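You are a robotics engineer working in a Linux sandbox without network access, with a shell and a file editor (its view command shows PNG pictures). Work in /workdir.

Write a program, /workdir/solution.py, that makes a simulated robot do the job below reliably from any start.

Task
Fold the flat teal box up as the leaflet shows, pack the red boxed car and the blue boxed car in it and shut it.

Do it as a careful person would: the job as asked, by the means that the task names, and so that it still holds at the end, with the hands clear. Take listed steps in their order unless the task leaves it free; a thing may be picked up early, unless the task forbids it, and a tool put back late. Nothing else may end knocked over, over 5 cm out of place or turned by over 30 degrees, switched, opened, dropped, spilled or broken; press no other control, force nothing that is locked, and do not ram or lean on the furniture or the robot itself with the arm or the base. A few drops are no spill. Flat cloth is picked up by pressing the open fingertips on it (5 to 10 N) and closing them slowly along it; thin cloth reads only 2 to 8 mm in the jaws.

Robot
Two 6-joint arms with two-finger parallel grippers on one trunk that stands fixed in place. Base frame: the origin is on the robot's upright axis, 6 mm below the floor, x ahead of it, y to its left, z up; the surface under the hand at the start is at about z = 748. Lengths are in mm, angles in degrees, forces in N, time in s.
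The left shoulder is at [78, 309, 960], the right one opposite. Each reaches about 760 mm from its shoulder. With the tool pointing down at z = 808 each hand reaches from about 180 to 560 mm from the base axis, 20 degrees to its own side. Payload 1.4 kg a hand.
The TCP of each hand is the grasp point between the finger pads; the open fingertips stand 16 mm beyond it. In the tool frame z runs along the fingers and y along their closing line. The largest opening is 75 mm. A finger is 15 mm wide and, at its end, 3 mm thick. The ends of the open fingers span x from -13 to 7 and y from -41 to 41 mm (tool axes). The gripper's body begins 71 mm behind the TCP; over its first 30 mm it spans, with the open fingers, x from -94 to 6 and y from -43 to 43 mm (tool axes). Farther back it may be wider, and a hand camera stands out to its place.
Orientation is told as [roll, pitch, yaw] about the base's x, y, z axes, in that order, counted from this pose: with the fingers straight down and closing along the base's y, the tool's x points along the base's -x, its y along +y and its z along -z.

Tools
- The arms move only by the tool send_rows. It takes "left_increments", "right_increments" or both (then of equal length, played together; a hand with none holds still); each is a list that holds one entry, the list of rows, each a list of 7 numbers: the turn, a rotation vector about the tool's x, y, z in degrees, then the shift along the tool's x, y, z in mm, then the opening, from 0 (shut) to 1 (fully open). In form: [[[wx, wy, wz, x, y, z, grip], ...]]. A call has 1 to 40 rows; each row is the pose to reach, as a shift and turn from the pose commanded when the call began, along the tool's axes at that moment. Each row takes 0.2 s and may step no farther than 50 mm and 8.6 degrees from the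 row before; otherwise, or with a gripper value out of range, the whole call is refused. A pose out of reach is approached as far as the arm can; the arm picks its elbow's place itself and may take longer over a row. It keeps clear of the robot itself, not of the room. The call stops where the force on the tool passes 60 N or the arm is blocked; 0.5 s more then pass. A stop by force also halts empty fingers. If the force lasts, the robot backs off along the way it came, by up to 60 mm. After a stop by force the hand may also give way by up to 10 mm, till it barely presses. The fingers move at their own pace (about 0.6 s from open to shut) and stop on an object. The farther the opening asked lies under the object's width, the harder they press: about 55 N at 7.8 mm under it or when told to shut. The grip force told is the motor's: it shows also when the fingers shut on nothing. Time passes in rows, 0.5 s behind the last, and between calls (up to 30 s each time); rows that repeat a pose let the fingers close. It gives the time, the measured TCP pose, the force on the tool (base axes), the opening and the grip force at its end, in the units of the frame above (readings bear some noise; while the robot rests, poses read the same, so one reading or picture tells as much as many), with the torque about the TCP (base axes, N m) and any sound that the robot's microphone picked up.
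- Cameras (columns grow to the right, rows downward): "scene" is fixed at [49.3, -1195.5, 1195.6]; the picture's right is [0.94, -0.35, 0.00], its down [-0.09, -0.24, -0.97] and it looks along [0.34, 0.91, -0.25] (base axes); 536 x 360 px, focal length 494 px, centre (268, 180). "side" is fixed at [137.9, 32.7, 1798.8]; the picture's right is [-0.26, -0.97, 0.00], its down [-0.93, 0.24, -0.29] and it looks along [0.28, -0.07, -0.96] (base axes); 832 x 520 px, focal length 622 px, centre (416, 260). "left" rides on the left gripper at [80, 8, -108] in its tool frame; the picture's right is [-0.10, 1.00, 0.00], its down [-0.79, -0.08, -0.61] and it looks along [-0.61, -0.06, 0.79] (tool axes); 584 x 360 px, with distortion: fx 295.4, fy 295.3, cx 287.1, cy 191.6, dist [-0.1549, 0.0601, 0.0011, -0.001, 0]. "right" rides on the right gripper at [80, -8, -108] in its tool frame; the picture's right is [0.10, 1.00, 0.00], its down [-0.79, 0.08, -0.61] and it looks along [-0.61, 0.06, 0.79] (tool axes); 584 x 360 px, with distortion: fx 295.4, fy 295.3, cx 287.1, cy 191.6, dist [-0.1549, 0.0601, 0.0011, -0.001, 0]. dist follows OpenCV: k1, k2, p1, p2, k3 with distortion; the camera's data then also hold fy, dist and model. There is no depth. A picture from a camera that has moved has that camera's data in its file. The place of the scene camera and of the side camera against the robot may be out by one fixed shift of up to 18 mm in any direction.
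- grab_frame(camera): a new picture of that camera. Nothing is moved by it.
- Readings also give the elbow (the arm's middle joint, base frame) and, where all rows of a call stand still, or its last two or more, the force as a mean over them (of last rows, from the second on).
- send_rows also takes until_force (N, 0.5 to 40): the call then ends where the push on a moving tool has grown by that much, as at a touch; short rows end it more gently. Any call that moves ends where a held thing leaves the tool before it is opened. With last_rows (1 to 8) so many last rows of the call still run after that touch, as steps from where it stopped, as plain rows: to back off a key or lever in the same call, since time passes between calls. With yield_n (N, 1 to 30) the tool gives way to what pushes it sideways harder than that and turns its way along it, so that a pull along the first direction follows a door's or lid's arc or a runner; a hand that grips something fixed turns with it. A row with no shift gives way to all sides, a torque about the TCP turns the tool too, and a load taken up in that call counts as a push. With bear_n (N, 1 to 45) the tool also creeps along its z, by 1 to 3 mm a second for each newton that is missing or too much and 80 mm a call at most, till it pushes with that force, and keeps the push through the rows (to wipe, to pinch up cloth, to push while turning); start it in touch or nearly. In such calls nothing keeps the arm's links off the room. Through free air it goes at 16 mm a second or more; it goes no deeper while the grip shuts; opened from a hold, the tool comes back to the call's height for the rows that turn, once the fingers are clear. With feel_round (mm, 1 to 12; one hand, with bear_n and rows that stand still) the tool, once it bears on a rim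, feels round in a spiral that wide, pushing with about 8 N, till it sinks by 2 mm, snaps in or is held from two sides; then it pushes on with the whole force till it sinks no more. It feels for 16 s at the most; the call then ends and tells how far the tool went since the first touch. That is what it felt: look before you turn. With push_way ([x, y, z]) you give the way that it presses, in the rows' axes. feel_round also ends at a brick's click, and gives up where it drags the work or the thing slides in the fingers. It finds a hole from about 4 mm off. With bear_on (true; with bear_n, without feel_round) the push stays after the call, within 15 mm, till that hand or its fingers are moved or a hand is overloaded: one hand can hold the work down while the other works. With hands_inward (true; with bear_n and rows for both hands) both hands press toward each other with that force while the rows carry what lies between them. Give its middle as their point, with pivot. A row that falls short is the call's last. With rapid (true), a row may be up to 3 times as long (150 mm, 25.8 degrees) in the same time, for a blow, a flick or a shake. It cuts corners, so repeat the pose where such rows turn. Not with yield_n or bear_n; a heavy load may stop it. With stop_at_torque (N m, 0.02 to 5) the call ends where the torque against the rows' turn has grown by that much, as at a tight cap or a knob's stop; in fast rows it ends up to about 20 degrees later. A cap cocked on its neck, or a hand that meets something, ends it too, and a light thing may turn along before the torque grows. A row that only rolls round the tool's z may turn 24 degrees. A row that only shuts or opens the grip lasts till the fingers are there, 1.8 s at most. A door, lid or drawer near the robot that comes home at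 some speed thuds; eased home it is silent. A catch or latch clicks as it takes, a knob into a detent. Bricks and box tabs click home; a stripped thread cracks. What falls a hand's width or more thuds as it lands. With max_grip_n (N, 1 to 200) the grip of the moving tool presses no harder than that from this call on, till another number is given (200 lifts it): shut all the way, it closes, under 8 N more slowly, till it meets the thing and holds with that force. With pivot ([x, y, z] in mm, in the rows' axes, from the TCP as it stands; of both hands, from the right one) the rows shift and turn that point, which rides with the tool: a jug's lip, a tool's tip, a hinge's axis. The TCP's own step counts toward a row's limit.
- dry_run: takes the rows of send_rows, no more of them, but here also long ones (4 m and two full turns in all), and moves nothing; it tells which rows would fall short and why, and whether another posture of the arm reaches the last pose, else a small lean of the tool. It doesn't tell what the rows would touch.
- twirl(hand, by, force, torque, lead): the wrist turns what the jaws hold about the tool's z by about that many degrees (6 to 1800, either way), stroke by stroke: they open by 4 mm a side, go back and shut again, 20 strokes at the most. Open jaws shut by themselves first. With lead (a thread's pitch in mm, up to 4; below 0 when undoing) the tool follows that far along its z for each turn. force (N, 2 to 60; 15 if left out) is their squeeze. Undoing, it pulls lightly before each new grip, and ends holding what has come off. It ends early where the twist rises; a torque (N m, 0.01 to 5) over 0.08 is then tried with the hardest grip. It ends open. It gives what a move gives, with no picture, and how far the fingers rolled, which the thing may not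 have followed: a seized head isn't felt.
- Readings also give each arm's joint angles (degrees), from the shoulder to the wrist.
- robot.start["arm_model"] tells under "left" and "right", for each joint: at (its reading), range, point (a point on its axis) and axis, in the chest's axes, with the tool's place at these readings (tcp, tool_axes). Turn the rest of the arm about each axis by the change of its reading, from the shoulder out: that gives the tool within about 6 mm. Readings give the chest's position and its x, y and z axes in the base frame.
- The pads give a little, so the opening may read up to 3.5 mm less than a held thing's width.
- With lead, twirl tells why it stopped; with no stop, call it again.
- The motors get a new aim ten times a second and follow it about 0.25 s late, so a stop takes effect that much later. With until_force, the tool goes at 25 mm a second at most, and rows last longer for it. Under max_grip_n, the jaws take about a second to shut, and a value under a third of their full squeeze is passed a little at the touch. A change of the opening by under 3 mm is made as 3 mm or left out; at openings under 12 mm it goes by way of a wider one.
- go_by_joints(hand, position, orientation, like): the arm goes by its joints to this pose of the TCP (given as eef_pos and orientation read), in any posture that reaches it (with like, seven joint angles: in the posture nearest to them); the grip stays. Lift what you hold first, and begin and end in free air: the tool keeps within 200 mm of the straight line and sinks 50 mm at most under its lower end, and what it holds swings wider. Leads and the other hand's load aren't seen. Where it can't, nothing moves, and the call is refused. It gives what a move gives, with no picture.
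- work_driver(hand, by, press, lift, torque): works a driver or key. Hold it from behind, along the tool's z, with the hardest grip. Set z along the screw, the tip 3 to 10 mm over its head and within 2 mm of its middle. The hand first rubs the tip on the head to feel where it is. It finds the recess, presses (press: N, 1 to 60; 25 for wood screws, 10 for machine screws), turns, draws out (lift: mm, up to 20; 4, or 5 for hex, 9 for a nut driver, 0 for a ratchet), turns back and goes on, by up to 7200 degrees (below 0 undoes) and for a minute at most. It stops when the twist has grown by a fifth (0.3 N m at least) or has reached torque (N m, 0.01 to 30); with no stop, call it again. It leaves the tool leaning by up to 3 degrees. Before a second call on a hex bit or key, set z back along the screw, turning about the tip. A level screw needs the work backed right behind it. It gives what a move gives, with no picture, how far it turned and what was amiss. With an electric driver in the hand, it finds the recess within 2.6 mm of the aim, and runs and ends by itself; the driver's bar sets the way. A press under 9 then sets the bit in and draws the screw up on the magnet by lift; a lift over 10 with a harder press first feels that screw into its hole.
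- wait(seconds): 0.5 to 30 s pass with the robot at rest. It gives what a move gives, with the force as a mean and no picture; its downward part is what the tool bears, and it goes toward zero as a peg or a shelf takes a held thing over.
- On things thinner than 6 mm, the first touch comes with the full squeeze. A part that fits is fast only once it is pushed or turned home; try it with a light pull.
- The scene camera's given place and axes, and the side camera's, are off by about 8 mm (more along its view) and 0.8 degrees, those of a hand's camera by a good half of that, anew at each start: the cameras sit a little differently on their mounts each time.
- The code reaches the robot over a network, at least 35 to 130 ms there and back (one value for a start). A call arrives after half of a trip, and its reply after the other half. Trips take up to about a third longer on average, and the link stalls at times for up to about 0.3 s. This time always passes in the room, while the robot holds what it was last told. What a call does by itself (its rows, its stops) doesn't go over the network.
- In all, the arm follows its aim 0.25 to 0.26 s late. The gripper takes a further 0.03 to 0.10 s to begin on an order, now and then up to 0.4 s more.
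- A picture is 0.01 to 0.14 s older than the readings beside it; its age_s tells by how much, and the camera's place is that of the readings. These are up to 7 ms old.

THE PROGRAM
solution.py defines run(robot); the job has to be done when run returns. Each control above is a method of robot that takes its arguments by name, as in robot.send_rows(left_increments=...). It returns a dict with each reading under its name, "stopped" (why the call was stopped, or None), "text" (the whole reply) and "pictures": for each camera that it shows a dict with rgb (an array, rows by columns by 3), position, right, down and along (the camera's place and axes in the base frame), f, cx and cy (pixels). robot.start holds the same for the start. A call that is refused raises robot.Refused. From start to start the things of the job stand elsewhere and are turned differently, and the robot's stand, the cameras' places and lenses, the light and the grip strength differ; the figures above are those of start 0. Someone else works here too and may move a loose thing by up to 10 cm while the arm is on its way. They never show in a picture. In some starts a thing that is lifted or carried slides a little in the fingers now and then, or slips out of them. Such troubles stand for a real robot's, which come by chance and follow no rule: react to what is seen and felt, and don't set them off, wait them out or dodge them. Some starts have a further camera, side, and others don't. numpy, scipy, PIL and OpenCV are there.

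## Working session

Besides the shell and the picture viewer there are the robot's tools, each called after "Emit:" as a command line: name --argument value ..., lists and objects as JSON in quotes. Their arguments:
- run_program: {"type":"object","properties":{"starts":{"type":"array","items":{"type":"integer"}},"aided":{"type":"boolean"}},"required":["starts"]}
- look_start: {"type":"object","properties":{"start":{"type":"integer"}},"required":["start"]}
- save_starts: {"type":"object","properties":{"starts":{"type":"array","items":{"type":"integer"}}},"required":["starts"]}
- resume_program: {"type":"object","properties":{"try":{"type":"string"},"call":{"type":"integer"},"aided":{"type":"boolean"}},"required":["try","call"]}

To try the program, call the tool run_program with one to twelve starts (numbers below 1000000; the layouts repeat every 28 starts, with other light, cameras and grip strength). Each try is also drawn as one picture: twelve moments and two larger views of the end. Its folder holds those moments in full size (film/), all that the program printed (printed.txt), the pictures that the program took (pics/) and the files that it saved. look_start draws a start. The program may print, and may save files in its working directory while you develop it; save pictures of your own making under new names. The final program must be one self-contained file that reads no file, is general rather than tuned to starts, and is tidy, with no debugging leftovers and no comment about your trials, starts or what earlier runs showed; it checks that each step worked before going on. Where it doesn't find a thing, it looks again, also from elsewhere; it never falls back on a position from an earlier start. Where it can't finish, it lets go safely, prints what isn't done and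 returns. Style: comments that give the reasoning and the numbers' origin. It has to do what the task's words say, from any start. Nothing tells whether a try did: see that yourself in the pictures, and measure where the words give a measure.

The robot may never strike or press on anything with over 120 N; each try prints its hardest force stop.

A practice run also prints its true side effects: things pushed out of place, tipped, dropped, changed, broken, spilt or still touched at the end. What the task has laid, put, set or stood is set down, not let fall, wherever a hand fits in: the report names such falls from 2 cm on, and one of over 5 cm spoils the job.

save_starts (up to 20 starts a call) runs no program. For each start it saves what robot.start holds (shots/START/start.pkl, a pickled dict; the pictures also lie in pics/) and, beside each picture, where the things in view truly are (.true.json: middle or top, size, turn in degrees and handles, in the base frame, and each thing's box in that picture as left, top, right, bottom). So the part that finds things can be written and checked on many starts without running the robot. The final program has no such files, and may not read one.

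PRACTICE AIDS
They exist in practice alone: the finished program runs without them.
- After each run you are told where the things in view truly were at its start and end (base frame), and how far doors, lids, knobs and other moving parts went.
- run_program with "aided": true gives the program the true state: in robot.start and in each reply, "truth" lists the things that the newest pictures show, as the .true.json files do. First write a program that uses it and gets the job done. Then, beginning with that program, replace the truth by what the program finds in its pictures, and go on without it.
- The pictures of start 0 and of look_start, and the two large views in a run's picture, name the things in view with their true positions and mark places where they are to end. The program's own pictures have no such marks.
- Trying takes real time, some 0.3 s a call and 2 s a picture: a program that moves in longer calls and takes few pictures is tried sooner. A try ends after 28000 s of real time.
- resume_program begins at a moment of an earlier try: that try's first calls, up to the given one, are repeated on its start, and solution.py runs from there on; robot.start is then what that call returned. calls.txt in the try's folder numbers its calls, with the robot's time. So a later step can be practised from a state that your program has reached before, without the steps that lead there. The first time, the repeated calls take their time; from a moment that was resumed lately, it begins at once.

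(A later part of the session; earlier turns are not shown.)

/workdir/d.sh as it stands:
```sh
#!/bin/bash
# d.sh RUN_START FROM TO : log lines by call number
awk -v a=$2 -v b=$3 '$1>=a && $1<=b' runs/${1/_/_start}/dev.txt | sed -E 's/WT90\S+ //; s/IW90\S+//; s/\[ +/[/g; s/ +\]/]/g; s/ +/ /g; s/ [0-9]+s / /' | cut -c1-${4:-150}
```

```bash
cd /workdir && cat src/h_move.py
```

```text
# ------------------------------------------------ moving the box and the cars

# Places of the box (x, y, yaw) where both arms reach the creases of a stage.
FOR_SIDES, FOR_FRONT = (334, 0, 0), (398, 22, -49)
FOR_BACK, FOR_WING, FOR_LID = (325, 60, -66), (380, 60, -77), (332, 32, -66)
# Where the cars wait (x, y, the camera's heading), clear of the box in all of them.
WAITING = {'red': (492, 215, 180), 'blue': (248, -242, 270)}
CAR_GRIP = 3.4                              # N: a weak carton gives way at little more
OVER_WALL = 64                              # a car's underside while it crosses a wall of 45 mm
SIDE_WALLS = 'right wall', 'left wall'
FRONT_HOLD = vec(-65.5, 25, 20), tool(270, 15, 90)


def wall_hold(angle, name='right wall', along=35, lean=10, camera=180):
    """Fingertips low on a side wall that stands at `angle`."""
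    point = Shape({name: angle}).spot(name, 14, along, CARD / 2)[0]
    return point, turn(PANELS[name].axis * (angle - 90)) @ tool(camera, lean)


def tipped(hold, edge, angle):
    """The hold when the tray is tipped about its floor's edge at u = `edge`."""
    R = turn(V * np.copysign(angle, edge))
    return U * edge + R @ (hold[0] - U * edge), R @ hold[1]


def on_car(place, height, opening, camera, pitch=0, cant=0):
    """Pose with the fingertips at `height` on both sides of a car.  The pads
    widen away from the camera, so their middle lies 6 mm from the tips."""
    R = tool(camera, np.hypot(pitch, cant), camera + atan(cant, pitch))
    return Pose(place + Z * height + heading(camera) * 6 - TIP * R[:, 2], R, opening, np.zeros(6))


class Mover(Bench):
    def between(self, start, place, t):
        """The box's frame part of the way to a place.  It stays near the robot
        for as long as it can, since the leaflet stands close behind the lid."""
        x, y = place[:2] - start.origin[:2]
        return Frame(start.origin + vec(t * x - t * (1 - t) * abs(x), t * y, 0),
                     start.yaw + t * wrap(place[2] - start.yaw))

    @staticmethod
    def slide(arm, spot, way, R, gap):
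        """Draw a thing along with the fingertips, which grip it just better than the table does."""
        press = -Z * 8
        arm.go(arm.at(spot + Z * 8, R, gap), step=15)
        arm.go(arm.at(spot, R, gap), arm.at(spot, R, gap, force=press),
               arm.at(spot + way, R, gap, force=press + 3 * way / max(norm(way), 10)), step=7, rest=1)
        arm.go(arm.at(spot + way, R, gap), arm.at(spot + way + Z * 100, R, gap), rest=1)

    def drag(self, x, y):
        """Slide the flat blank toward a place."""
        shift = (x, y) - self.frame.origin[:2]
        way = np.r_[shift * 110 / max(110, norm(shift)), 0] @ self.frame.axes
        spot = (self.frame.from_base(self.on_table(385, 0).origin) - way / 2).clip(-60, 60) + Z * CARD
        arm = self.left if self.frame.to_base(spot + way / 2)[1] > 0 else self.right
        camera = 130 * arm.sign - self.frame.yaw
        R = tool(camera, 10, camera)
        self.hover(arm, spot + Z * 85, R)
        self.slide(arm, spot, way, R, OPEN)
        self.frame = Frame(self.frame.to_base(0.85 * way), self.frame.yaw)
        self.look(arm)
        DEV.note('dragged')  #dev
        self.park(arm)

    def pinch(self, arm, hold):
        """Take hold of a standing wall."""
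        (point, R), thickness = hold, 8.8 if hold is FRONT_HOLD else 2.2        # as the jaws read them
        self.hover(arm, point - R[:, 2] * 70, R, 32)
        arm.go(arm.at(point, R, 32), step=12)
        expect(arm.tip()[2] < point[2] + 9, 'the fingers did not get down over the wall')
        arm.jaws(0, grip=48, rest=3)
        DEV.note('pinched', arm)  #dev
        expect(abs(arm.width - thickness) < 1 + thickness / 4, 'the wall is not between the fingers')
        self.holder = arm

    def carry(self, arm, hold, place):
        """Slide the box by the wall that is held."""
        start, poses = arm.frame, []
        for t in sweep(0, 1, 0.2):
            arm.frame = self.between(start, place, t)
            poses.append(arm.at(*hold))
        self.place, self.frame = place, self.on_table(*place)
        arm.go(*poses, step=8, swing=3, rest=2)
        DEV.note('carried', arm)  #dev

    def unpinch(self, arm, hold):
        point, R = hold
        arm.go(arm.at(point, R))
        arm.jaws(24)
        self.holder = None
        arm.go(arm.at(point - R[:, 2] * 65, R, 24), step=20)

    def let_go(self):
        """Ease off, set down a car that is held, and draw back along the fingers."""
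        for arm in sorted(self.arms, key=lambda arm: arm is self.holder):
            p, R = arm.pose()
            here, height = Pose(p, R, arm.aim.opening, np.zeros(6)), p[2] - self.frame.origin[2]
            with suppress(Trouble):
                arm.travel(here)
                if arm is self.carrier and arm.holding:
                    arm.go(here._replace(p=p - Z * (height - TIP - 6)), step=7, rest=2)
            with suppress(Trouble):
                arm.jaws(min(OPEN, arm.width + 16) if arm.width > 1 else 0)
                arm.go(arm.aim._replace(p=arm.aim.p - R[:, 2] * np.clip(170 - height, 0, 80)), step=15)
        self.holder = self.carrier = None
        for arm in self.arms:
            with suppress(Trouble):
                self.park(arm)
                self.link.resync(arm)
        DEV.note('let go')  #dev

    def wall_holds(self, place):
        """Holds by which an arm gets the box to a place or part of the way, the best first."""
        walls = [name for name in SIDE_WALLS if self.angles[name] > 48]
        holds = [(arm, wall_hold(self.angles[name], name, along, lean, camera)) for lean, along, name, camera, arm in
                 product((0, 12, -12, 22, -22), (0, 35, -35), walls, (180, 0), self.arms)]
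        if self.angles['front wall'] == 90:             # locked; later the lid stands between the side walls
            holds.insert(0, (self.left, FRONT_HOLD))
        for t, (arm, hold) in product((1, 0.75, 0.5, 0.25), holds):
            (point, R), poses = hold, []
            for part in (0, t / 2, t):
                arm.frame = self.between(self.frame, place, part)
                poses += [arm.at(point, R), arm.at(point - R[:, 2] * 70, R)]
            if arm.can_reach(*poses, elbow=40):
                yield arm, hold, (*arm.frame.origin[:2], arm.frame.yaw)

    def hold_at(self, arm, hold, place):
        """Have the box at a place, held by a wall and pressed to the table."""
        if not self.holder:
            self.pinch(arm, hold)
        if not self.is_at(place):
            self.carry(arm, hold, place)
        self.place = place
        arm.go(arm.at(*hold, force=-Z * 6), rest=1)

    def bring(self, place, slack=1):
        """Move the box to a place by one of its side walls."""
        for _ in range(5):
            if self.is_at(place, slack):
                self.place = place
                return
            self.place = None
            self.park(*self.arms)
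            arm, hold, goal = next(self.wall_holds(place), (None,) * 3)
            expect(arm, 'no wall is within reach')
            DEV.say('bring', arm.name, hold[0], np.round(goal))  #dev
            self.pinch(arm, hold)
            self.carry(arm, hold, goal)
            self.unpinch(arm, hold)
            arm.jaws(OPEN, rest=2)
            self.look(arm)
            self.park(arm)
        raise Trouble('the box does not get to its place')

    def grasp(self, arm, place, yaw):
        """The most upright grasp of a car, if any is within reach: camera, pitch, cant."""
        home = atan(*(arm.points[0] - place)[1::-1]) % 360
        for lean in sorted(range(-32, 41, 8), key=abs):
            for camera in sorted((yaw % 360, (yaw + 180) % 360), key=lambda c: abs(c - home)):
                grasp = camera, lean * cos(home - camera), np.clip(lean * sin(home - camera), -14, 14)
                if arm.can_reach(on_car(place, 5, OPEN, *grasp), on_car(place, 70, OPEN, *grasp)):
                    return grasp

    def draw_out(self, arm, colour):
        """Slide a car out from under the robot's shelf by the far end of its top."""
        car = self.cars[colour]
        expect(car.place[0] < SHELF_EDGE[0] + 90, f'the {colour} car is out of reach')
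        arm.frame, R = Frame(car.place, 0), tool(150 * arm.sign, 44)
        spot, way = heading(car.yaw) * cos(car.yaw) * 26 + vec(4, 0, CAR_HEIGHT), U * (275 - car.place[0])
        arm.travel(arm.at(spot + way + Z * 80, R))
        self.slide(arm, spot, way, R, 0)
        self.cars[colour] = car._replace(place=car.place + 0.85 * way)

    def pick_car(self, arm, colour):
        """Grip a car and raise it just off the table."""
        for _ in range(6):
            car = self.cars[colour]
            grasp = self.grasp(arm, car.place, car.yaw)
            if not grasp:
                self.draw_out(arm, colour)
                continue
            arm.travel(on_car(car.place, 70, OPEN, *grasp), rest=2)
            arm.trim()
            views = [View(arm, self.link.picture(arm))]
            seen = self.cars[colour] = find_car(views, colour, car.place, 110)
            DEV.car(self, views, colour)  #dev
            expect(seen.score > CAR_SCORE, f'the {colour} car is not where it was')
            if norm(seen.place - car.place) < 15 and abs(wrap(seen.yaw - car.yaw, 180)) < 12:
                break
        else:
            raise Trouble(f'the hand does not get over the {colour} car')
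        self.cars[colour] = seen._replace(score=0)       # its place is in doubt until it is set down
        grasp = (grasp[0] + wrap(seen.yaw - grasp[0], 180),) + grasp[1:]
        arm.go(on_car(seen.place, 55, 66, *grasp), on_car(seen.place, 8, 66, *grasp), step=12, rest=1, grip=200)
        expect(norm(arm.pose()[0] - arm.aim.p) < 10, f'the fingers did not get down beside the {colour} car')
        arm.feel_shut(41 + 0.3 * abs(grasp[2]), CAR_GRIP)    # canted jaws meet it sooner
        DEV.note(f'gripped {colour} {np.round(grasp)}', arm)  #dev
        self.carrier = arm
        arm.go(on_car(seen.place, 19, arm.aim.opening, *grasp), step=6)
        return grasp[:2]

    def carry_car(self, arm, colour, stops, pitch=0):
        """Carry it by way of (place, height of its underside, camera) stops."""
        arm.go(*(on_car(place, 8 + height, arm.aim.opening, camera, pitch) for place, height, camera in stops),
               step=14, swing=6, rest=1)
        expect(arm.holding, f'the {colour} car has left the fingers')

    def set_car_down(self, arm, colour, place, camera, pitch=0):
        # Aiming low makes up for the arm's friction, so the car stands before it is let go.
        for low in (4, -6):
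            arm.go(on_car(place, low, arm.aim.opening, camera, pitch), step=7, rest=2)
            DEV.note(f'set {colour} {arm.pose()[0] - arm.aim.p}', arm)  #dev
            height = arm.pose()[0][2] - arm.aim.p[2] + low
            expect(height < 25, f'the {colour} car does not get down')
            if height < 14:
                break
        opening = arm.width + 12
        arm.go(on_car(place, 7, arm.aim.opening, camera, pitch), on_car(place, 7, opening, camera, pitch))
        self.carrier = None
        arm.go(on_car(place, 75, opening, camera, pitch), step=15)
        self.cars[colour] = self.cars[colour]._replace(place=place, yaw=camera, score=1)

    def put_aside(self, colour):
        """Move a car to its waiting place, unless the blank still lies there."""
        x, y, camera = WAITING[colour]
        goal = self.on_table(x, y, camera)
        outline = self.frame.from_base(goal.to_base(np.c_[CAR_RIM[:, :2] * (105, 170), 0 * CAR_RIM[:, 0]]))
        if any(panel.covers(outline).any() for panel in PANELS.values()):
            return
        self.seek_car(colour)
        if norm(self.cars[colour].place - goal.origin) < 10 and abs(wrap(self.cars[colour].yaw - camera, 180)) < 20:
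            return
        arm = self.arm_for(colour)
        first, pitch = self.pick_car(arm, colour)
        start = self.cars[colour].place
        # The way bends toward the middle of the table, where nothing else stands.
        middle = (start + 2 * goal.origin) / 3 - V * arm.sign * min(30, 0.1 * norm(start - goal.origin))
        self.carry_car(arm, colour, [(middle, 11, camera), (goal.origin, 11, camera)], pitch)
        self.set_car_down(arm, colour, goal.origin, camera, pitch)
        self.park(arm)

    def is_packed(self, colour):
        car = self.cars[colour]
        return car.score > CAR_SCORE and PANELS['floor'].covers(self.frame.from_base(car.place) * 1.25)

    def pack(self, colour):
        """Set a car in its half of the tray.  It goes low as far as it can."""
        arm = self.arm_for(colour)
        self.seek_car(colour)
        if self.is_packed(colour):
            return
        first, pitch = self.pick_car(arm, colour)
        goal = self.frame.to_base((2, 30 * arm.sign, CARD))
        if arm is self.left:
            beside, camera = self.frame.to_base((0, 125, 0)), (self.frame.yaw + 180) % 360
            before = camera
        else:                               # between the lid and the robot's body
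            beside, camera, before = self.frame.to_base((100, -130, 0)), self.frame.yaw % 360, 264
        self.carry_car(arm, colour, [((self.cars[colour].place + beside) / 2, 11, (first + before) / 2),
                                     (beside, 11, before), (beside, OVER_WALL, before)], pitch)
        over = OVER_WALL + max(0, arm.aim.p[2] - arm.pose()[0][2])       # the loaded arm sags
        DEV.note(f'over {over:.0f}', arm)  #dev
        self.carry_car(arm, colour, [(beside, over, before), ((beside + goal) / 2, over, before),
                                     (goal, over - 4, camera), (goal, 15, camera)], pitch)
        self.set_car_down(arm, colour, goal, camera, pitch)
        arm.jaws(OPEN, rest=2)
        views = [self.look(arm)]
        self.cars[colour] = find_car(views, colour, goal, 40)
        DEV.car(self, views, colour)  #dev
        expect(self.is_packed(colour), f'the {colour} car is not in the box')
```

```bash
cd /workdir && cat src/j_lid.py; ./d.sh 111_314 140 260 170
```

```text
# ------------------------------------------------------------------ the lid

def on_lid(back, lid, reach):
    return Shape({'back wall': back, 'lid': lid}).spot('lid', reach, 0, -2.2)


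def on_flap(lid, flap):
    return Shape({'back wall': 90, 'lid': lid, 'flap': flap}).spot('flap', 19, 0, -2.2)[0]


def lid_tool(u, lean):
    """Jaws along u, the wrist leaning away from the tray.  Far out it also
    leans toward the robot, which keeps it off the leaflets."""
    return turn(V * lean) @ tool(270, np.interp(u, (90, 200), (0, 24)), 270)


LID_TOOL, FLAP_TOOL = lid_tool(0, 33), tool(270, 22, 130)
STOP_TOOL = tool(330, 38, 152)              # against the front wall, leaning clear of the flap's arc
BACK_FACE = 71.5                            # u of a fingertip against the upright back wall
CREASE_MOMENT = 120                         # N mm that bend a long crease


class Job(Folder):
    def push_lid(self, back, lid, reach, lean, share=1.0, gap=0, extra=NOTHING):
        point, normal = on_lid(back, lid, reach)
        return self.right.at(point, lid_tool(point[0], lean), gap, -U if gap else None,
                             normal * share * CREASE_MOMENT / reach + extra)

    def raise_back_wall(self):
        """Tip the tray, get a finger under the lid and push it up.  The back
        wall sinks again to about 35 degrees, which leaves the tray open."""
        left, right = self.arms
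        self.hover(right, vec(262, 0, 75), tool(270, 20, 0), 0)
        left.go(left.at(*tipped(FRONT_HOLD, -70.5, 14)), swing=3, rest=1)
        DEV.note('tipped', left)  #dev
        right.go(right.at((255, 0, 25), lid_tool(255, 36)), right.at((215, 0, 15), lid_tool(215, 42)), step=10, rest=1)
        left.go(left.at(*FRONT_HOLD, force=-Z * 6), swing=3, rest=1)
        DEV.note('down', right)  #dev
        self.worked('back wall', 76)
        right.go(*(self.push_lid(back, 8, reach, lean, 0.8)
                   for back, reach, lean in ((25, 105, 42), (45, 95, 42), (70, 85, 32), (92, 75, 20))), step=10, rest=2)
        DEV.note('up', right)  #dev
        right.go(*(self.push_lid(back, 0, reach, lean, 0)
                   for back, reach, lean in ((80, 85, 28), (60, 105, 38), (36, 125, 38), (34, 155, 22))),
                 right.at((270, -20, 160), tool(270, 15, 0)), step=15)
        DEV.note('rest')  #dev

    def stand_lid_up(self):
        """Raise the back wall by the lid.  Returns how far from the lid's crease the finger ends."""
        right, back = self.right, min(self.angles['back wall'], 38)
        self.worked('back wall', 90)
        if self.angles['lid'] > 20:
            # A lid that was bent before is pushed low, or its wings would come down on the back ears.
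            right.go(*(right.at((u, 0, z), LID_TOOL, 55, -U, -U * push) for u, z, push in
                       ((175, 95, 0), (125, 56, 0), (85, 56, 1), (55, 56, 2.2), (32, 68, 1.5))), step=8, rest=1)
            DEV.note('low', right, -U)  #dev
            return 52
        right.go(self.push_lid(back - 7, 0, 150, 30, 0, 40), self.push_lid(back - 6, 0, 115, 40, 0, 40), step=15)
        right.go(self.push_lid(65, 0, 112, 34, 1, 72), self.push_lid(91, 8, 105, 25, 1, 72), step=8, rest=1)
        DEV.note('up', right, -U)  #dev
        for down in (3, 4.5, 6, 7.5, 9):    # N that slide the finger down the lid
            right.go(self.push_lid(91, 10, 52, 28, 1, 72, -Z * down), step=8, rest=1)
            reach = norm((right.tip(-U) - on_lid(90, 0, 0)[0])[::2])
            DEV.note(f'slid {reach:.0f}', right, -U)  #dev
            if reach < 57:
                break
        right.go(*(self.push_lid(91, lid, reach, 33, 1, 72, -Z * 1.5 * (lid < 35)) for lid in range(20, 63, 7)), step=8)
        return reach

    def lower_lid(self):
        """Push the lid close to its crease, so that this bends and not the back
        wall's.  The left fingers keep the box from sliding away."""
        left, right = self.arms
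        self.hover(left, vec(-100, 0, 80), FLAP_TOOL, 0)
        self.hover(right, vec(280, -30, 170), tool(270, 15, 0), 72)
        left.go(*(left.at((u, 0, z), STOP_TOOL) for u, z in ((-90, 55), (-87, 23), (-76, 23))), step=10)
        reach = self.stand_lid_up()
        self.worked('lid', 68)
        point, normal = on_lid(90, 68, reach)
        extra = normal * (right.shove(point, normal, LID_TOOL, 2.2, 6, 72, -U) - 2.2)
        expect(abs((point - right.tip(-U)) @ normal) < 6, 'the lid does not come down as it should')
        # The other finger goes behind the back wall and takes up the push on the flap.
        gap = (BACK_FACE - point[0]) / cos(33) - 1
        right.go(self.push_lid(90, 68, reach, 33, 1, gap, extra), rest=2)
        DEV.note(f'backed {extra}', right, -U)  #dev
        left.go(left.at((-98, 0, 32), STOP_TOOL), left.at((-104, 0, 80), FLAP_TOOL), step=15, rest=2)
        return reach, gap, extra

    def tuck_flap(self, reach, gap, extra):
        """Hold the flap past square while both hands lower it behind the front wall."""
        left, right = self.arms
        self.angles.update({'back wall': 90, 'lid': 64})
        self.unsure = {'lid': (45, 80)}
        self.look(left)
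        start, first, force = self.angles['back wall'] + self.angles['lid'] - 90, self.angles['flap'], 4
        left.go(left.at(on_flap(start, first - 25), FLAP_TOOL), step=15, rest=1)
        self.worked('lid', 85)
        # The lid's and the flap's angle, and the shares of their pushes.
        for lid, flap, down, share in ((start, first, 1, 0), (start, first + 15, 0.65, 0.8), (start, 108, 0.55, 1),
                                       (max(start, 66), 108, 0.6, 1), (73, 106, 0.9, 1), (79, 103, 1.3, 1),
                                       (85, 103, 1.9, 0.9)):
            guide = min(lid, 79)            # the left finger stops over the front wall
            push = force * share * vec(sin(guide), 0, -cos(guide)) - Z * (70 < lid < 80)
            counter = extra - U * force * share * 0.6
            self.link.move({left: [left.at(on_flap(guide, flap), FLAP_TOOL, force=push)],
                            right: [self.push_lid(90, lid + 68 - start, reach, 33, down, gap, counter)]},
                           step=4, rest=2)
            DEV.note(f'{lid:.0f} {flap:.0f} {force:.1f} front {right.tip(-U)} rear {right.tip(U)}', left)  #dev
            if flap > 100:                  # the distance between the hands tells the flap's angle
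                lag = on_flap(guide, flap)[0] - left.tip()[0] + right.tip(U)[0] - BACK_FACE
                force = np.clip(force + lag / 5, 2, 10)
        self.link.move({left: [left.at(on_flap(79, 103) - U * 8, FLAP_TOOL)],
                        right: [self.push_lid(90, 88, reach, 33, 1.65, gap, extra)]}, step=4, rest=1)
        DEV.note('eased')  #dev
        left.go(left.at((-100, 0, 70), FLAP_TOOL))

    def shut(self):
        right, reach = self.right, 52
        if self.angles['lid'] < 75:
            reach, gap, extra = self.lower_lid()
            self.tuck_flap(reach, gap, extra)
        else:                               # the flap is in, but not all the way
            self.hover(right, vec(70, 0, 130), tool(270, 20, 0), 70)
            right.go(self.push_lid(90, 60, reach, 25, 0, 70), step=10)
        right.go(*(self.push_lid(90, 91, reach, 25, share, 70) for share in (1.8, 2.4)), step=4, rest=2)
        DEV.note('pressed', right, -U)  #dev
        right.go(self.push_lid(90, 91, reach, 25, 0, 70), self.push_lid(90, 40, reach, 25, 0, 70),
                 right.at((150, 0, 170), tool(270, 20, 0), OPEN), step=8)
        self.park(*self.arms)
        self.check_shut()

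    def check_shut(self):
        """After time to spring open, the lid still hides the cars and lies level."""
        self.link.wait(5)
        views = [self.view_from(self.left, (*self.frame.origin[:2], 115, 10, 115, 300))]
        DEV.peek(self, self.left)  #dev
        DEV.say('cars', [round(find_car(views, c, self.frame.origin, 50).score, 2) for c in self.cars])  #dev
        self.park(self.left)
        expect(all(find_car(views, colour, self.frame.origin, 50).score < CAR_SCORE for colour in self.cars),
               'the lid has sprung open')
        self.angles.update({'back wall': 88, 'lid': 93, 'flap': 86})
        self.loose, self.unsure = {}, {}
        view = self.hover(self.right, vec(-25, -35, 105), tool(270, 18, 270))
        self.park(self.right)
        # Seen from the side, a lid that stands proud shows above the far wall.
        above = self.right.frame.to_base(np.linspace((-55, 72, 52.5), (-30, 72, 52.5), 12))
        DEV.say('proud', view.lookup(view.teal, view.pixels(above)).mean())  #dev
        expect(view.lookup(view.teal, view.pixels(above)).mean() < 0, 'the lid is not all the way down')

    def lay_out(self):
        for colour in WAITING:
            self.put_aside(colour)
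        # A side wall is the handle by which the box is moved, so one is raised where the blank lies.
        for _ in range(5):
            walls = [name for name in SIDE_WALLS if self.stance(name, (0, 10))]
            if max(map(self.angles.get, SIDE_WALLS)) > 48:
                break
            if walls:
                self.raise_side_wall(max(walls, key=self.angles.get))
            else:
                self.drag(360, np.copysign(40, self.frame.origin[1]))
        self.bring(FOR_SIDES)
        for colour in WAITING:
            self.put_aside(colour)

    def fold_sides(self):
        for name in SIDE_WALLS:
            if self.angles[name] < 55:
                self.bring(FOR_SIDES)
                if not self.stance(name):   # it lies just between the ranges of the two arms
                    self.bring(tuple(FOR_SIDES + 10 * U - 40 * PANELS[name].out))
                self.raise_side_wall(name)
        self.bring(FOR_SIDES)
        self.overbend_left_wall()

    def fold_first_ear(self):
        self.fold_ear(self.right, 'right front ear', 62, helper=self.left)

    def fold_front(self):
        left, right = self.arms
        self.hover(right, vec(40, -100, 90), wall_hold(75)[1])
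        start = self.angles['right wall']
        self.hold_at(right, wall_hold(start), FOR_FRONT)
        right.go(*(right.at(*wall_hold(angle), force=-Z * 8) for angle in sweep(start, 82, 8)), swing=4, rest=2)
        self.angles['right wall'] = 82
        if self.angles['front wall'] < 25:
            self.fold_ear(left, 'left front ear', 60)
        self.roll_inner_wall()
        self.lock_tabs()

    def fold_back_ears(self):
        self.hold_at(self.left, FRONT_HOLD, FOR_BACK)
        self.fold_ear(self.right, 'right back ear', 84)
        self.fold_ear(self.right, 'left back ear', 84)

    def fold_wings(self):
        for name, place, R, along, peak, enough, tilt in (('right wing', FOR_WING, tool(0), 190, 174, 88, 29),
                                                          ('left wing', FOR_BACK, tool(0), 190, 174, 88, 38),
                                                          ('flap', FOR_BACK, tool(270), 0, 122, 54, 38)):
            if self.angles[name] > enough and name not in self.unsure:
                continue
            self.hold_at(self.left, FRONT_HOLD, place)
            expect(any(self.crease(self.right, name, along, R, peak, enough, tilt) for _ in range(STROKES)),
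                   f'the {name} does not stay up')

    def fold_back_wall(self):
        if self.angles['back wall'] < 28:
            self.hold_at(self.left, FRONT_HOLD, FOR_BACK)
            self.raise_back_wall()
            self.carry(self.left, FRONT_HOLD, FOR_LID)
            self.unpinch(self.left, FRONT_HOLD)
        self.hover(self.left, vec(-60, 25, 95), tool(200, 10, 135))
        expect(self.angles['back wall'] > 28, 'the back wall does not stay up')

    def pack_red(self):
        self.pack('red')
        self.park(self.left)

    def pack_blue(self):
        right = self.right
        self.park(right)
        self.pack('blue')
        right.go(right.at((30, -31, 170), tool(-20, 8, 0), OPEN), right.at((200, -31, 185), tool(270), OPEN))

    def attempt(self, step):
        """Do a step.  After any trouble let go, see how things stand, and take it up again."""
        for count in range(ATTEMPTS):
            try:
                if count and self.cars:
                    self.find_box()
                    if self.place:
                        self.bring(self.place, 1.8 if count < 3 else 1)
                step(self)
                return True
            except Trouble as trouble:
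                print(trouble)
                DEV.trouble(trouble)  #dev
                self.let_go()
        return False


ATTEMPTS = 8
STEPS = (('find the box and the cars', Job.survey), ('lay out the work', Job.lay_out),
         ('fold the side walls', Job.fold_sides), ('fold the front ears', Job.fold_first_ear),
         ('roll and lock the front wall', Job.fold_front), ('fold the back ears', Job.fold_back_ears),
         ("fold the lid's wings and flap", Job.fold_wings), ('fold the back wall', Job.fold_back_wall),
         ('pack the red car', Job.pack_red), ('pack the blue car', Job.pack_blue), ('shut the box', Job.shut))


def run(robot):
    job = Job(robot)
    for k, (_, step) in enumerate(STEPS):
        if not job.attempt(step):
            print('Not done:', ', '.join(what for what, _ in STEPS[k:]))
            return
    print('The box is folded, packed and shut.')
140 look r 0.99/193 [-0.5 -1. -0.2 -0.2] RS?69/69~0.8
143 bring right [0. -81.6 14.6] [334. 0. 0.]
145 look r 0.76/253 [-1.8 1.6 -0.4 0.]
148 pinched [1.7 -80.7 14.1] 1.9 g58 <437 -38 737 7 0> 
149 carried [4.1 -78.9 15.] 1.9 g58 <321 6 737 1 0> 
154 look r 0.61/199 [-0.9 -0. 0.1 -0.4]
155 SAVED 2
155 stance right ('left wall', 40) [-1. 0. -0.2] [0.2 -0. -1.]
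158 look r 0.99/176 [-0. 0.1 0.2 -0.2]
161 shut [36.6 45.1 -8.6] 67.5 g16 <321 7 737 1 0> 
162 broken [37.2 40.3 -7.6] 63.7 g17 LS35
163 top 61 61 [37. 40.9 -8.4] 56.6 g10 LS64
164 open [40.9 51.1 52.2] 73.9 g0 LS30
164 TROUBLE the left wall is out of reach fold_sides:1879 raise_side_wall:1460 
174 let go 
176 look l 0.95/198 [-0.5 -0.3 0.1 -0.2] LS?25/30~2.1 RS?67/68~1.5
178 bring right [0. -81.9 14.4] [344. -40. 0.]
180 look r 0.88/312 [-1.6 1.8 0.5 -0.4]
183 pinched [0.5 -80. 13.8] 1.9 g58 <322 9 737 0 0> 
184 carried [1.1 -76.9 12.9] 1.9 g58 <329 -30 737 1 0> RS67
189 look r 0.72/216 [-0.9 -0.5 0.1 -0.6]
190 stance right ('left wall', 0) [-1. 0. 0.] [0. 0. -1.]
193 look r 0.97/137 [-0.5 -0.3 0.3 -0.3]
196 shut [1.8 46.4 -1.1] 65.9 g15 <329 -29 737 0 0> 
197 broken [1.7 44.1 -1.5] 53.4 g11 LS72
198 top 106 42 [-1. 44.4 -2.8] 32.3 g0 <329 -28 737 0 0> LS113
199 over 24 [-0.8 42.6 -5.8] 21.1 g0 <330 -28 737 0 0> LS132
200 open [-0.3 45.2 49.6] 58.9 g0 <329 -31 737 1 0> LS68
200 stance right ('left wall', 0) [-1. 0. 0.] [0. 0. -1.]
202 look r 0.99/95 [-0.6 -0.1 0.2 0.1] LS?68/68~1.2
205 bring right [0. -82.2 14.3] [334. 0. -0.]
207 look r 0.81/245 [-1.6 0.8 0.1 0.1]
210 pinched [1.7 -79.9 15.] 2.2 g58 <330 -29 737 1 0> 
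211 carried [-1.3 -81.7 14.3] 1.9 g58 <316 3 737 1 0> 
216 look r 0.69/178 [-0.3 -0.6 -0. -0.6]
219 look l 0.98/350 [-1.3 -1.5 -1.4 0.1]
222 look r 0.99/101 [-1.3 1.2 -0. -0.4]
226 peak [-1.8 49.6 19.2] 0.0 g45 <316 4 737 1 0> LBE-35 LFE-35 LS149
227 peak [-1.9 47.1 13.5] 0.0 g45 LBE-74 LFE-74 LS160
229 free LBE-37 LFE-37 LS88
231 look l 0.91/272 [0.2 1.4 -1.3 0.2] LS?86/88~0.6 LFE?-36/-37~3.0 LBE?-38/-37~1.9
232 SAVED 3
234 look r 0.99/300 [-1.3 3.9 0.4 -0.3] LFE?-36/-37~1.4
235 NOTE ["right hand out of reach, approached as far as the arm can: row 1 (row 1: the arm would meet the robot's body; short by 4.0 mm and 0.0 degrees)"]
235 TROUBLE right hand out of reach, approached as far as the arm can: row 1 (row 1: the arm would meet the robot's body; short by 4.0 mm and 0.0 degrees) fold_first_ear:
245 let go 
247 look l 0.96/200 [1.1 2.2 0.3 -0.5] LS?88/88~1.0 LFE?-36/-37~3.0 LBE?-36/-37~1.2 RS?62/66~1.8
249 NOTE ["right hand out of reach, approached as far as the arm can: row 10 (row 10: the arm would meet the robot's body; short by 7.0 mm and 2.0 degrees)"]
249 TROUBLE right hand out of reach, approached as far as the arm can: row 10 (row 10: the arm would meet the robot's body; short by 7.0 mm and 2.0 degrees) fold_first_ea
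259 let go 
```

```bash
cd /workdir && cat src/g_bench.py
```

```text
# ------------------------------------------------- keeping track of the work

# Views of the left hand, mirrored for the right: x and y looked at, the
# camera's heading, lean and its heading, distance.  The first is for parking.
SURVEY = ((430, 225, 160, 15, 160, 380), (430, 50, 135, 15, 135, 390),
          (430, 30, 85, 12, 110, 360), (420, 0, 185, 18, 125, 340))
CAR_VIEWS = ((470, 200, 175, 12, 170, 310), (320, 190, 100, 5, 60, 330), (260, 310, 50, 15, 270, 340),
             (340, 290, 150, -8, 150, 340), (540, 210, 200, 5, 150, 340))


class Bench:
    """What is known of the box and the cars, and the looks that keep it true."""

    def __init__(self, robot):
        self.link = Link(robot)
        self.arms = self.left, self.right = self.link.arms
        self.frame = Frame(vec(390, 0, 740), 0.0)       # the first search starts here
        self.angles = dict.fromkeys(NAMES, 0.0)
        self.loose = {}                                 # creases that can spring back, with their range
        self.unsure = {}                                # those of them that were worked since last seen
        self.place = None                               # where the box should be: x, y, yaw
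        self.holder = self.carrier = None               # the arm that holds a wall, or a car
        self.cars = {}

    def other(self, arm):
        return self.right if arm is self.left else self.left

    def on_table(self, x, y, yaw=0):
        return Frame(vec(x, y, self.frame.origin[2]), yaw)

    def viewpoint(self, arm, x, y, camera, lean, toward, distance):
        R = tool(arm.sign * camera, lean, arm.sign * toward)
        # This line of sight runs through the part of the picture that the hand leaves free.
        eye = self.on_table(x, arm.sign * y).origin - R @ vec(-.38, 0, .925) * distance
        return Pose(eye - R @ vec(80, 0, -108), R, OPEN, np.zeros(6))

    def view_from(self, arm, viewpoint):
        arm.travel(self.viewpoint(arm, *viewpoint))
        arm.trim()
        return View(arm, self.link.picture(arm))

    def park(self, *arms):
        self.link.travel({arm: self.viewpoint(arm, *SURVEY[0]) for arm in arms}, rest=0, grip=200)

    def survey(self):
        """Find the flat blank and the cars, and calibrate the arms on the blank."""
        self.park(*self.arms)
        views, sights = [], []
        for arm in self.arms:
            views += [self.view_from(arm, viewpoint) for viewpoint in SURVEY]
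            self.park(arm)
            self.other(arm).neighbour = arm.balls(arm.q)
        for view in views:
            frames = [view.search(self.on_table(390, 0, yaw), {}, 200, 30, 12) for yaw in range(-120, 181, 60)]
            fit = view.fit(max(frames, key=lambda f: f[0])[1], {}, UNCALIBRATED,
                           reaches=(24, 16, 12, 8, 5, 2.5, 2.5))
            DEV.look(self, view, fit, 'survey')  #dev
            if fit.share > 0.8 and fit.found > 100:
                sights.append((view, fit))
        expect(all(sum(view.arm is arm for view, _ in sights) >= 3 for arm in self.arms), 'the blank is not in sight')
        self.frame = calibrate(self.arms, sights)
        for view in views:
            view.locate()
        self.cars = {colour: find_car(views, colour, self.on_table(400, 180 * arm.sign).origin, 280)
                     for colour, arm in zip(('red', 'blue'), self.arms)}
        DEV.anchor(self)  #dev

    # The box

    def fit_box(self, view, frame):
        angles = dict(self.angles)
        play = {name: 3 if abs(angle) > 5 or name in self.unsure else 0.7 for name, angle in angles.items()}
        fit = view.fit(frame, angles, play=play, skip=self.unsure)
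        for name in filter(self.unsure.get, NAMES):
            angles[name] = fit.angles[name] = view.scan(fit, name, *self.unsure[name])
        if self.unsure:
            fit = view.fit(self.on_table(*fit.frame.origin[:2], fit.frame.yaw), angles, play=play,
                           reaches=(5, 3.5, 2.5, 2.5))
        return fit

    def look(self, arm):
        """Bring the box's place and its creases up to date from this hand's camera."""
        def merit(fit):
            return fit.found * fit.share

        view = View(arm, self.link.picture(arm))
        fit = max((self.fit_box(view, frame) for frame in
                   (self.frame, view.search(self.frame, self.angles, 32, 8, 4)[1])), key=merit)
        if fit.share < 0.7:
            wide = view.search(self.frame, self.angles, 126, 42, 7)[1]
            fit = max(fit, self.fit_box(view, view.search(wide, self.angles, 20, 8, 4)[1]), key=merit)
        DEV.look(self, view, fit, 'look')  #dev
        expect(fit.share > 0.55 and fit.found > 30, 'the box does not look as it should')
        arm.frame, self.frame = fit.frame, self.on_table(*fit.frame.origin[:2], fit.frame.yaw)
        for name, doubt in zip(NAMES, np.sqrt(np.diag(fit.covariance))[6:]):
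            if doubt < 2.6 and name in self.loose:
                self.angles[name] = fit.angles[name]
                self.unsure.pop(name, None)
            elif name in self.unsure and abs(fit.angles[name]) < 15 and fit.seen[name] > 8:
                self.angles[name] = 0               # from above, a flat panel looks like a slightly raised one
        return view

    def find_box(self):
        """Look from farther off, with all loose creases in doubt."""
        for viewpoint, arm in product(SURVEY[:0:-1], self.arms):
            self.unsure = dict(self.loose)
            arm.travel(self.viewpoint(arm, *viewpoint))
            try:
                return self.look(arm)
            except Trouble:
                continue
            finally:
                self.park(arm)
        raise Trouble('the box is not in sight')

    def worked(self, name, peak):
        """Card that was bent to `peak` springs back to a good half of it."""
        self.angles[name] = max(self.angles[name], 0.58 * (peak - 14))
        high = np.clip(peak, self.loose.get(name, (0, 0))[1], 108)
        self.loose[name] = self.unsure[name] = (-40 if 'ear' in name else 0, high)

    def is_at(self, place, slack=1):
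        return (norm(self.frame.origin[:2] - place[:2]) < 16 * slack
                and abs(wrap(self.frame.yaw - place[2])) < 5 * slack)

    def hover(self, arm, point, R, gap=OPEN):
        """Go to a point above the work, look, and set the jaws."""
        arm.frame = self.frame
        self.link.travel({arm: arm.at(point, R, OPEN)}, rest=2, grip=200)
        arm.trim()
        view = self.look(arm)
        expect(not self.place or self.is_at(self.place, 2.5), 'the box has left its place')
        arm.go(arm.at(point, R, OPEN), arm.at(point, R, gap))
        return view

    # The cars

    def arm_for(self, colour):
        return self.left if colour == 'red' else self.right

    def seek_car(self, colour):
        """Unless a car's place is known, look from more and more places, on its own side first."""
        for arm in sorted(self.arms, key=lambda arm: arm is not self.arm_for(colour)):
            if self.cars[colour].score > CAR_SCORE:
                return
            views = []
            for viewpoint in CAR_VIEWS + SURVEY[1:3]:
                views.append(self.view_from(arm, viewpoint))
                self.cars[colour] = find_car(views, colour, self.on_table(400, 190 * arm.sign).origin, 300)
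                DEV.car(self, views, colour)  #dev
                if self.cars[colour].score > CAR_SCORE + 0.08:
                    break
            self.park(arm)
        expect(self.cars[colour].score > CAR_SCORE, f'the {colour} car is not in sight')
```

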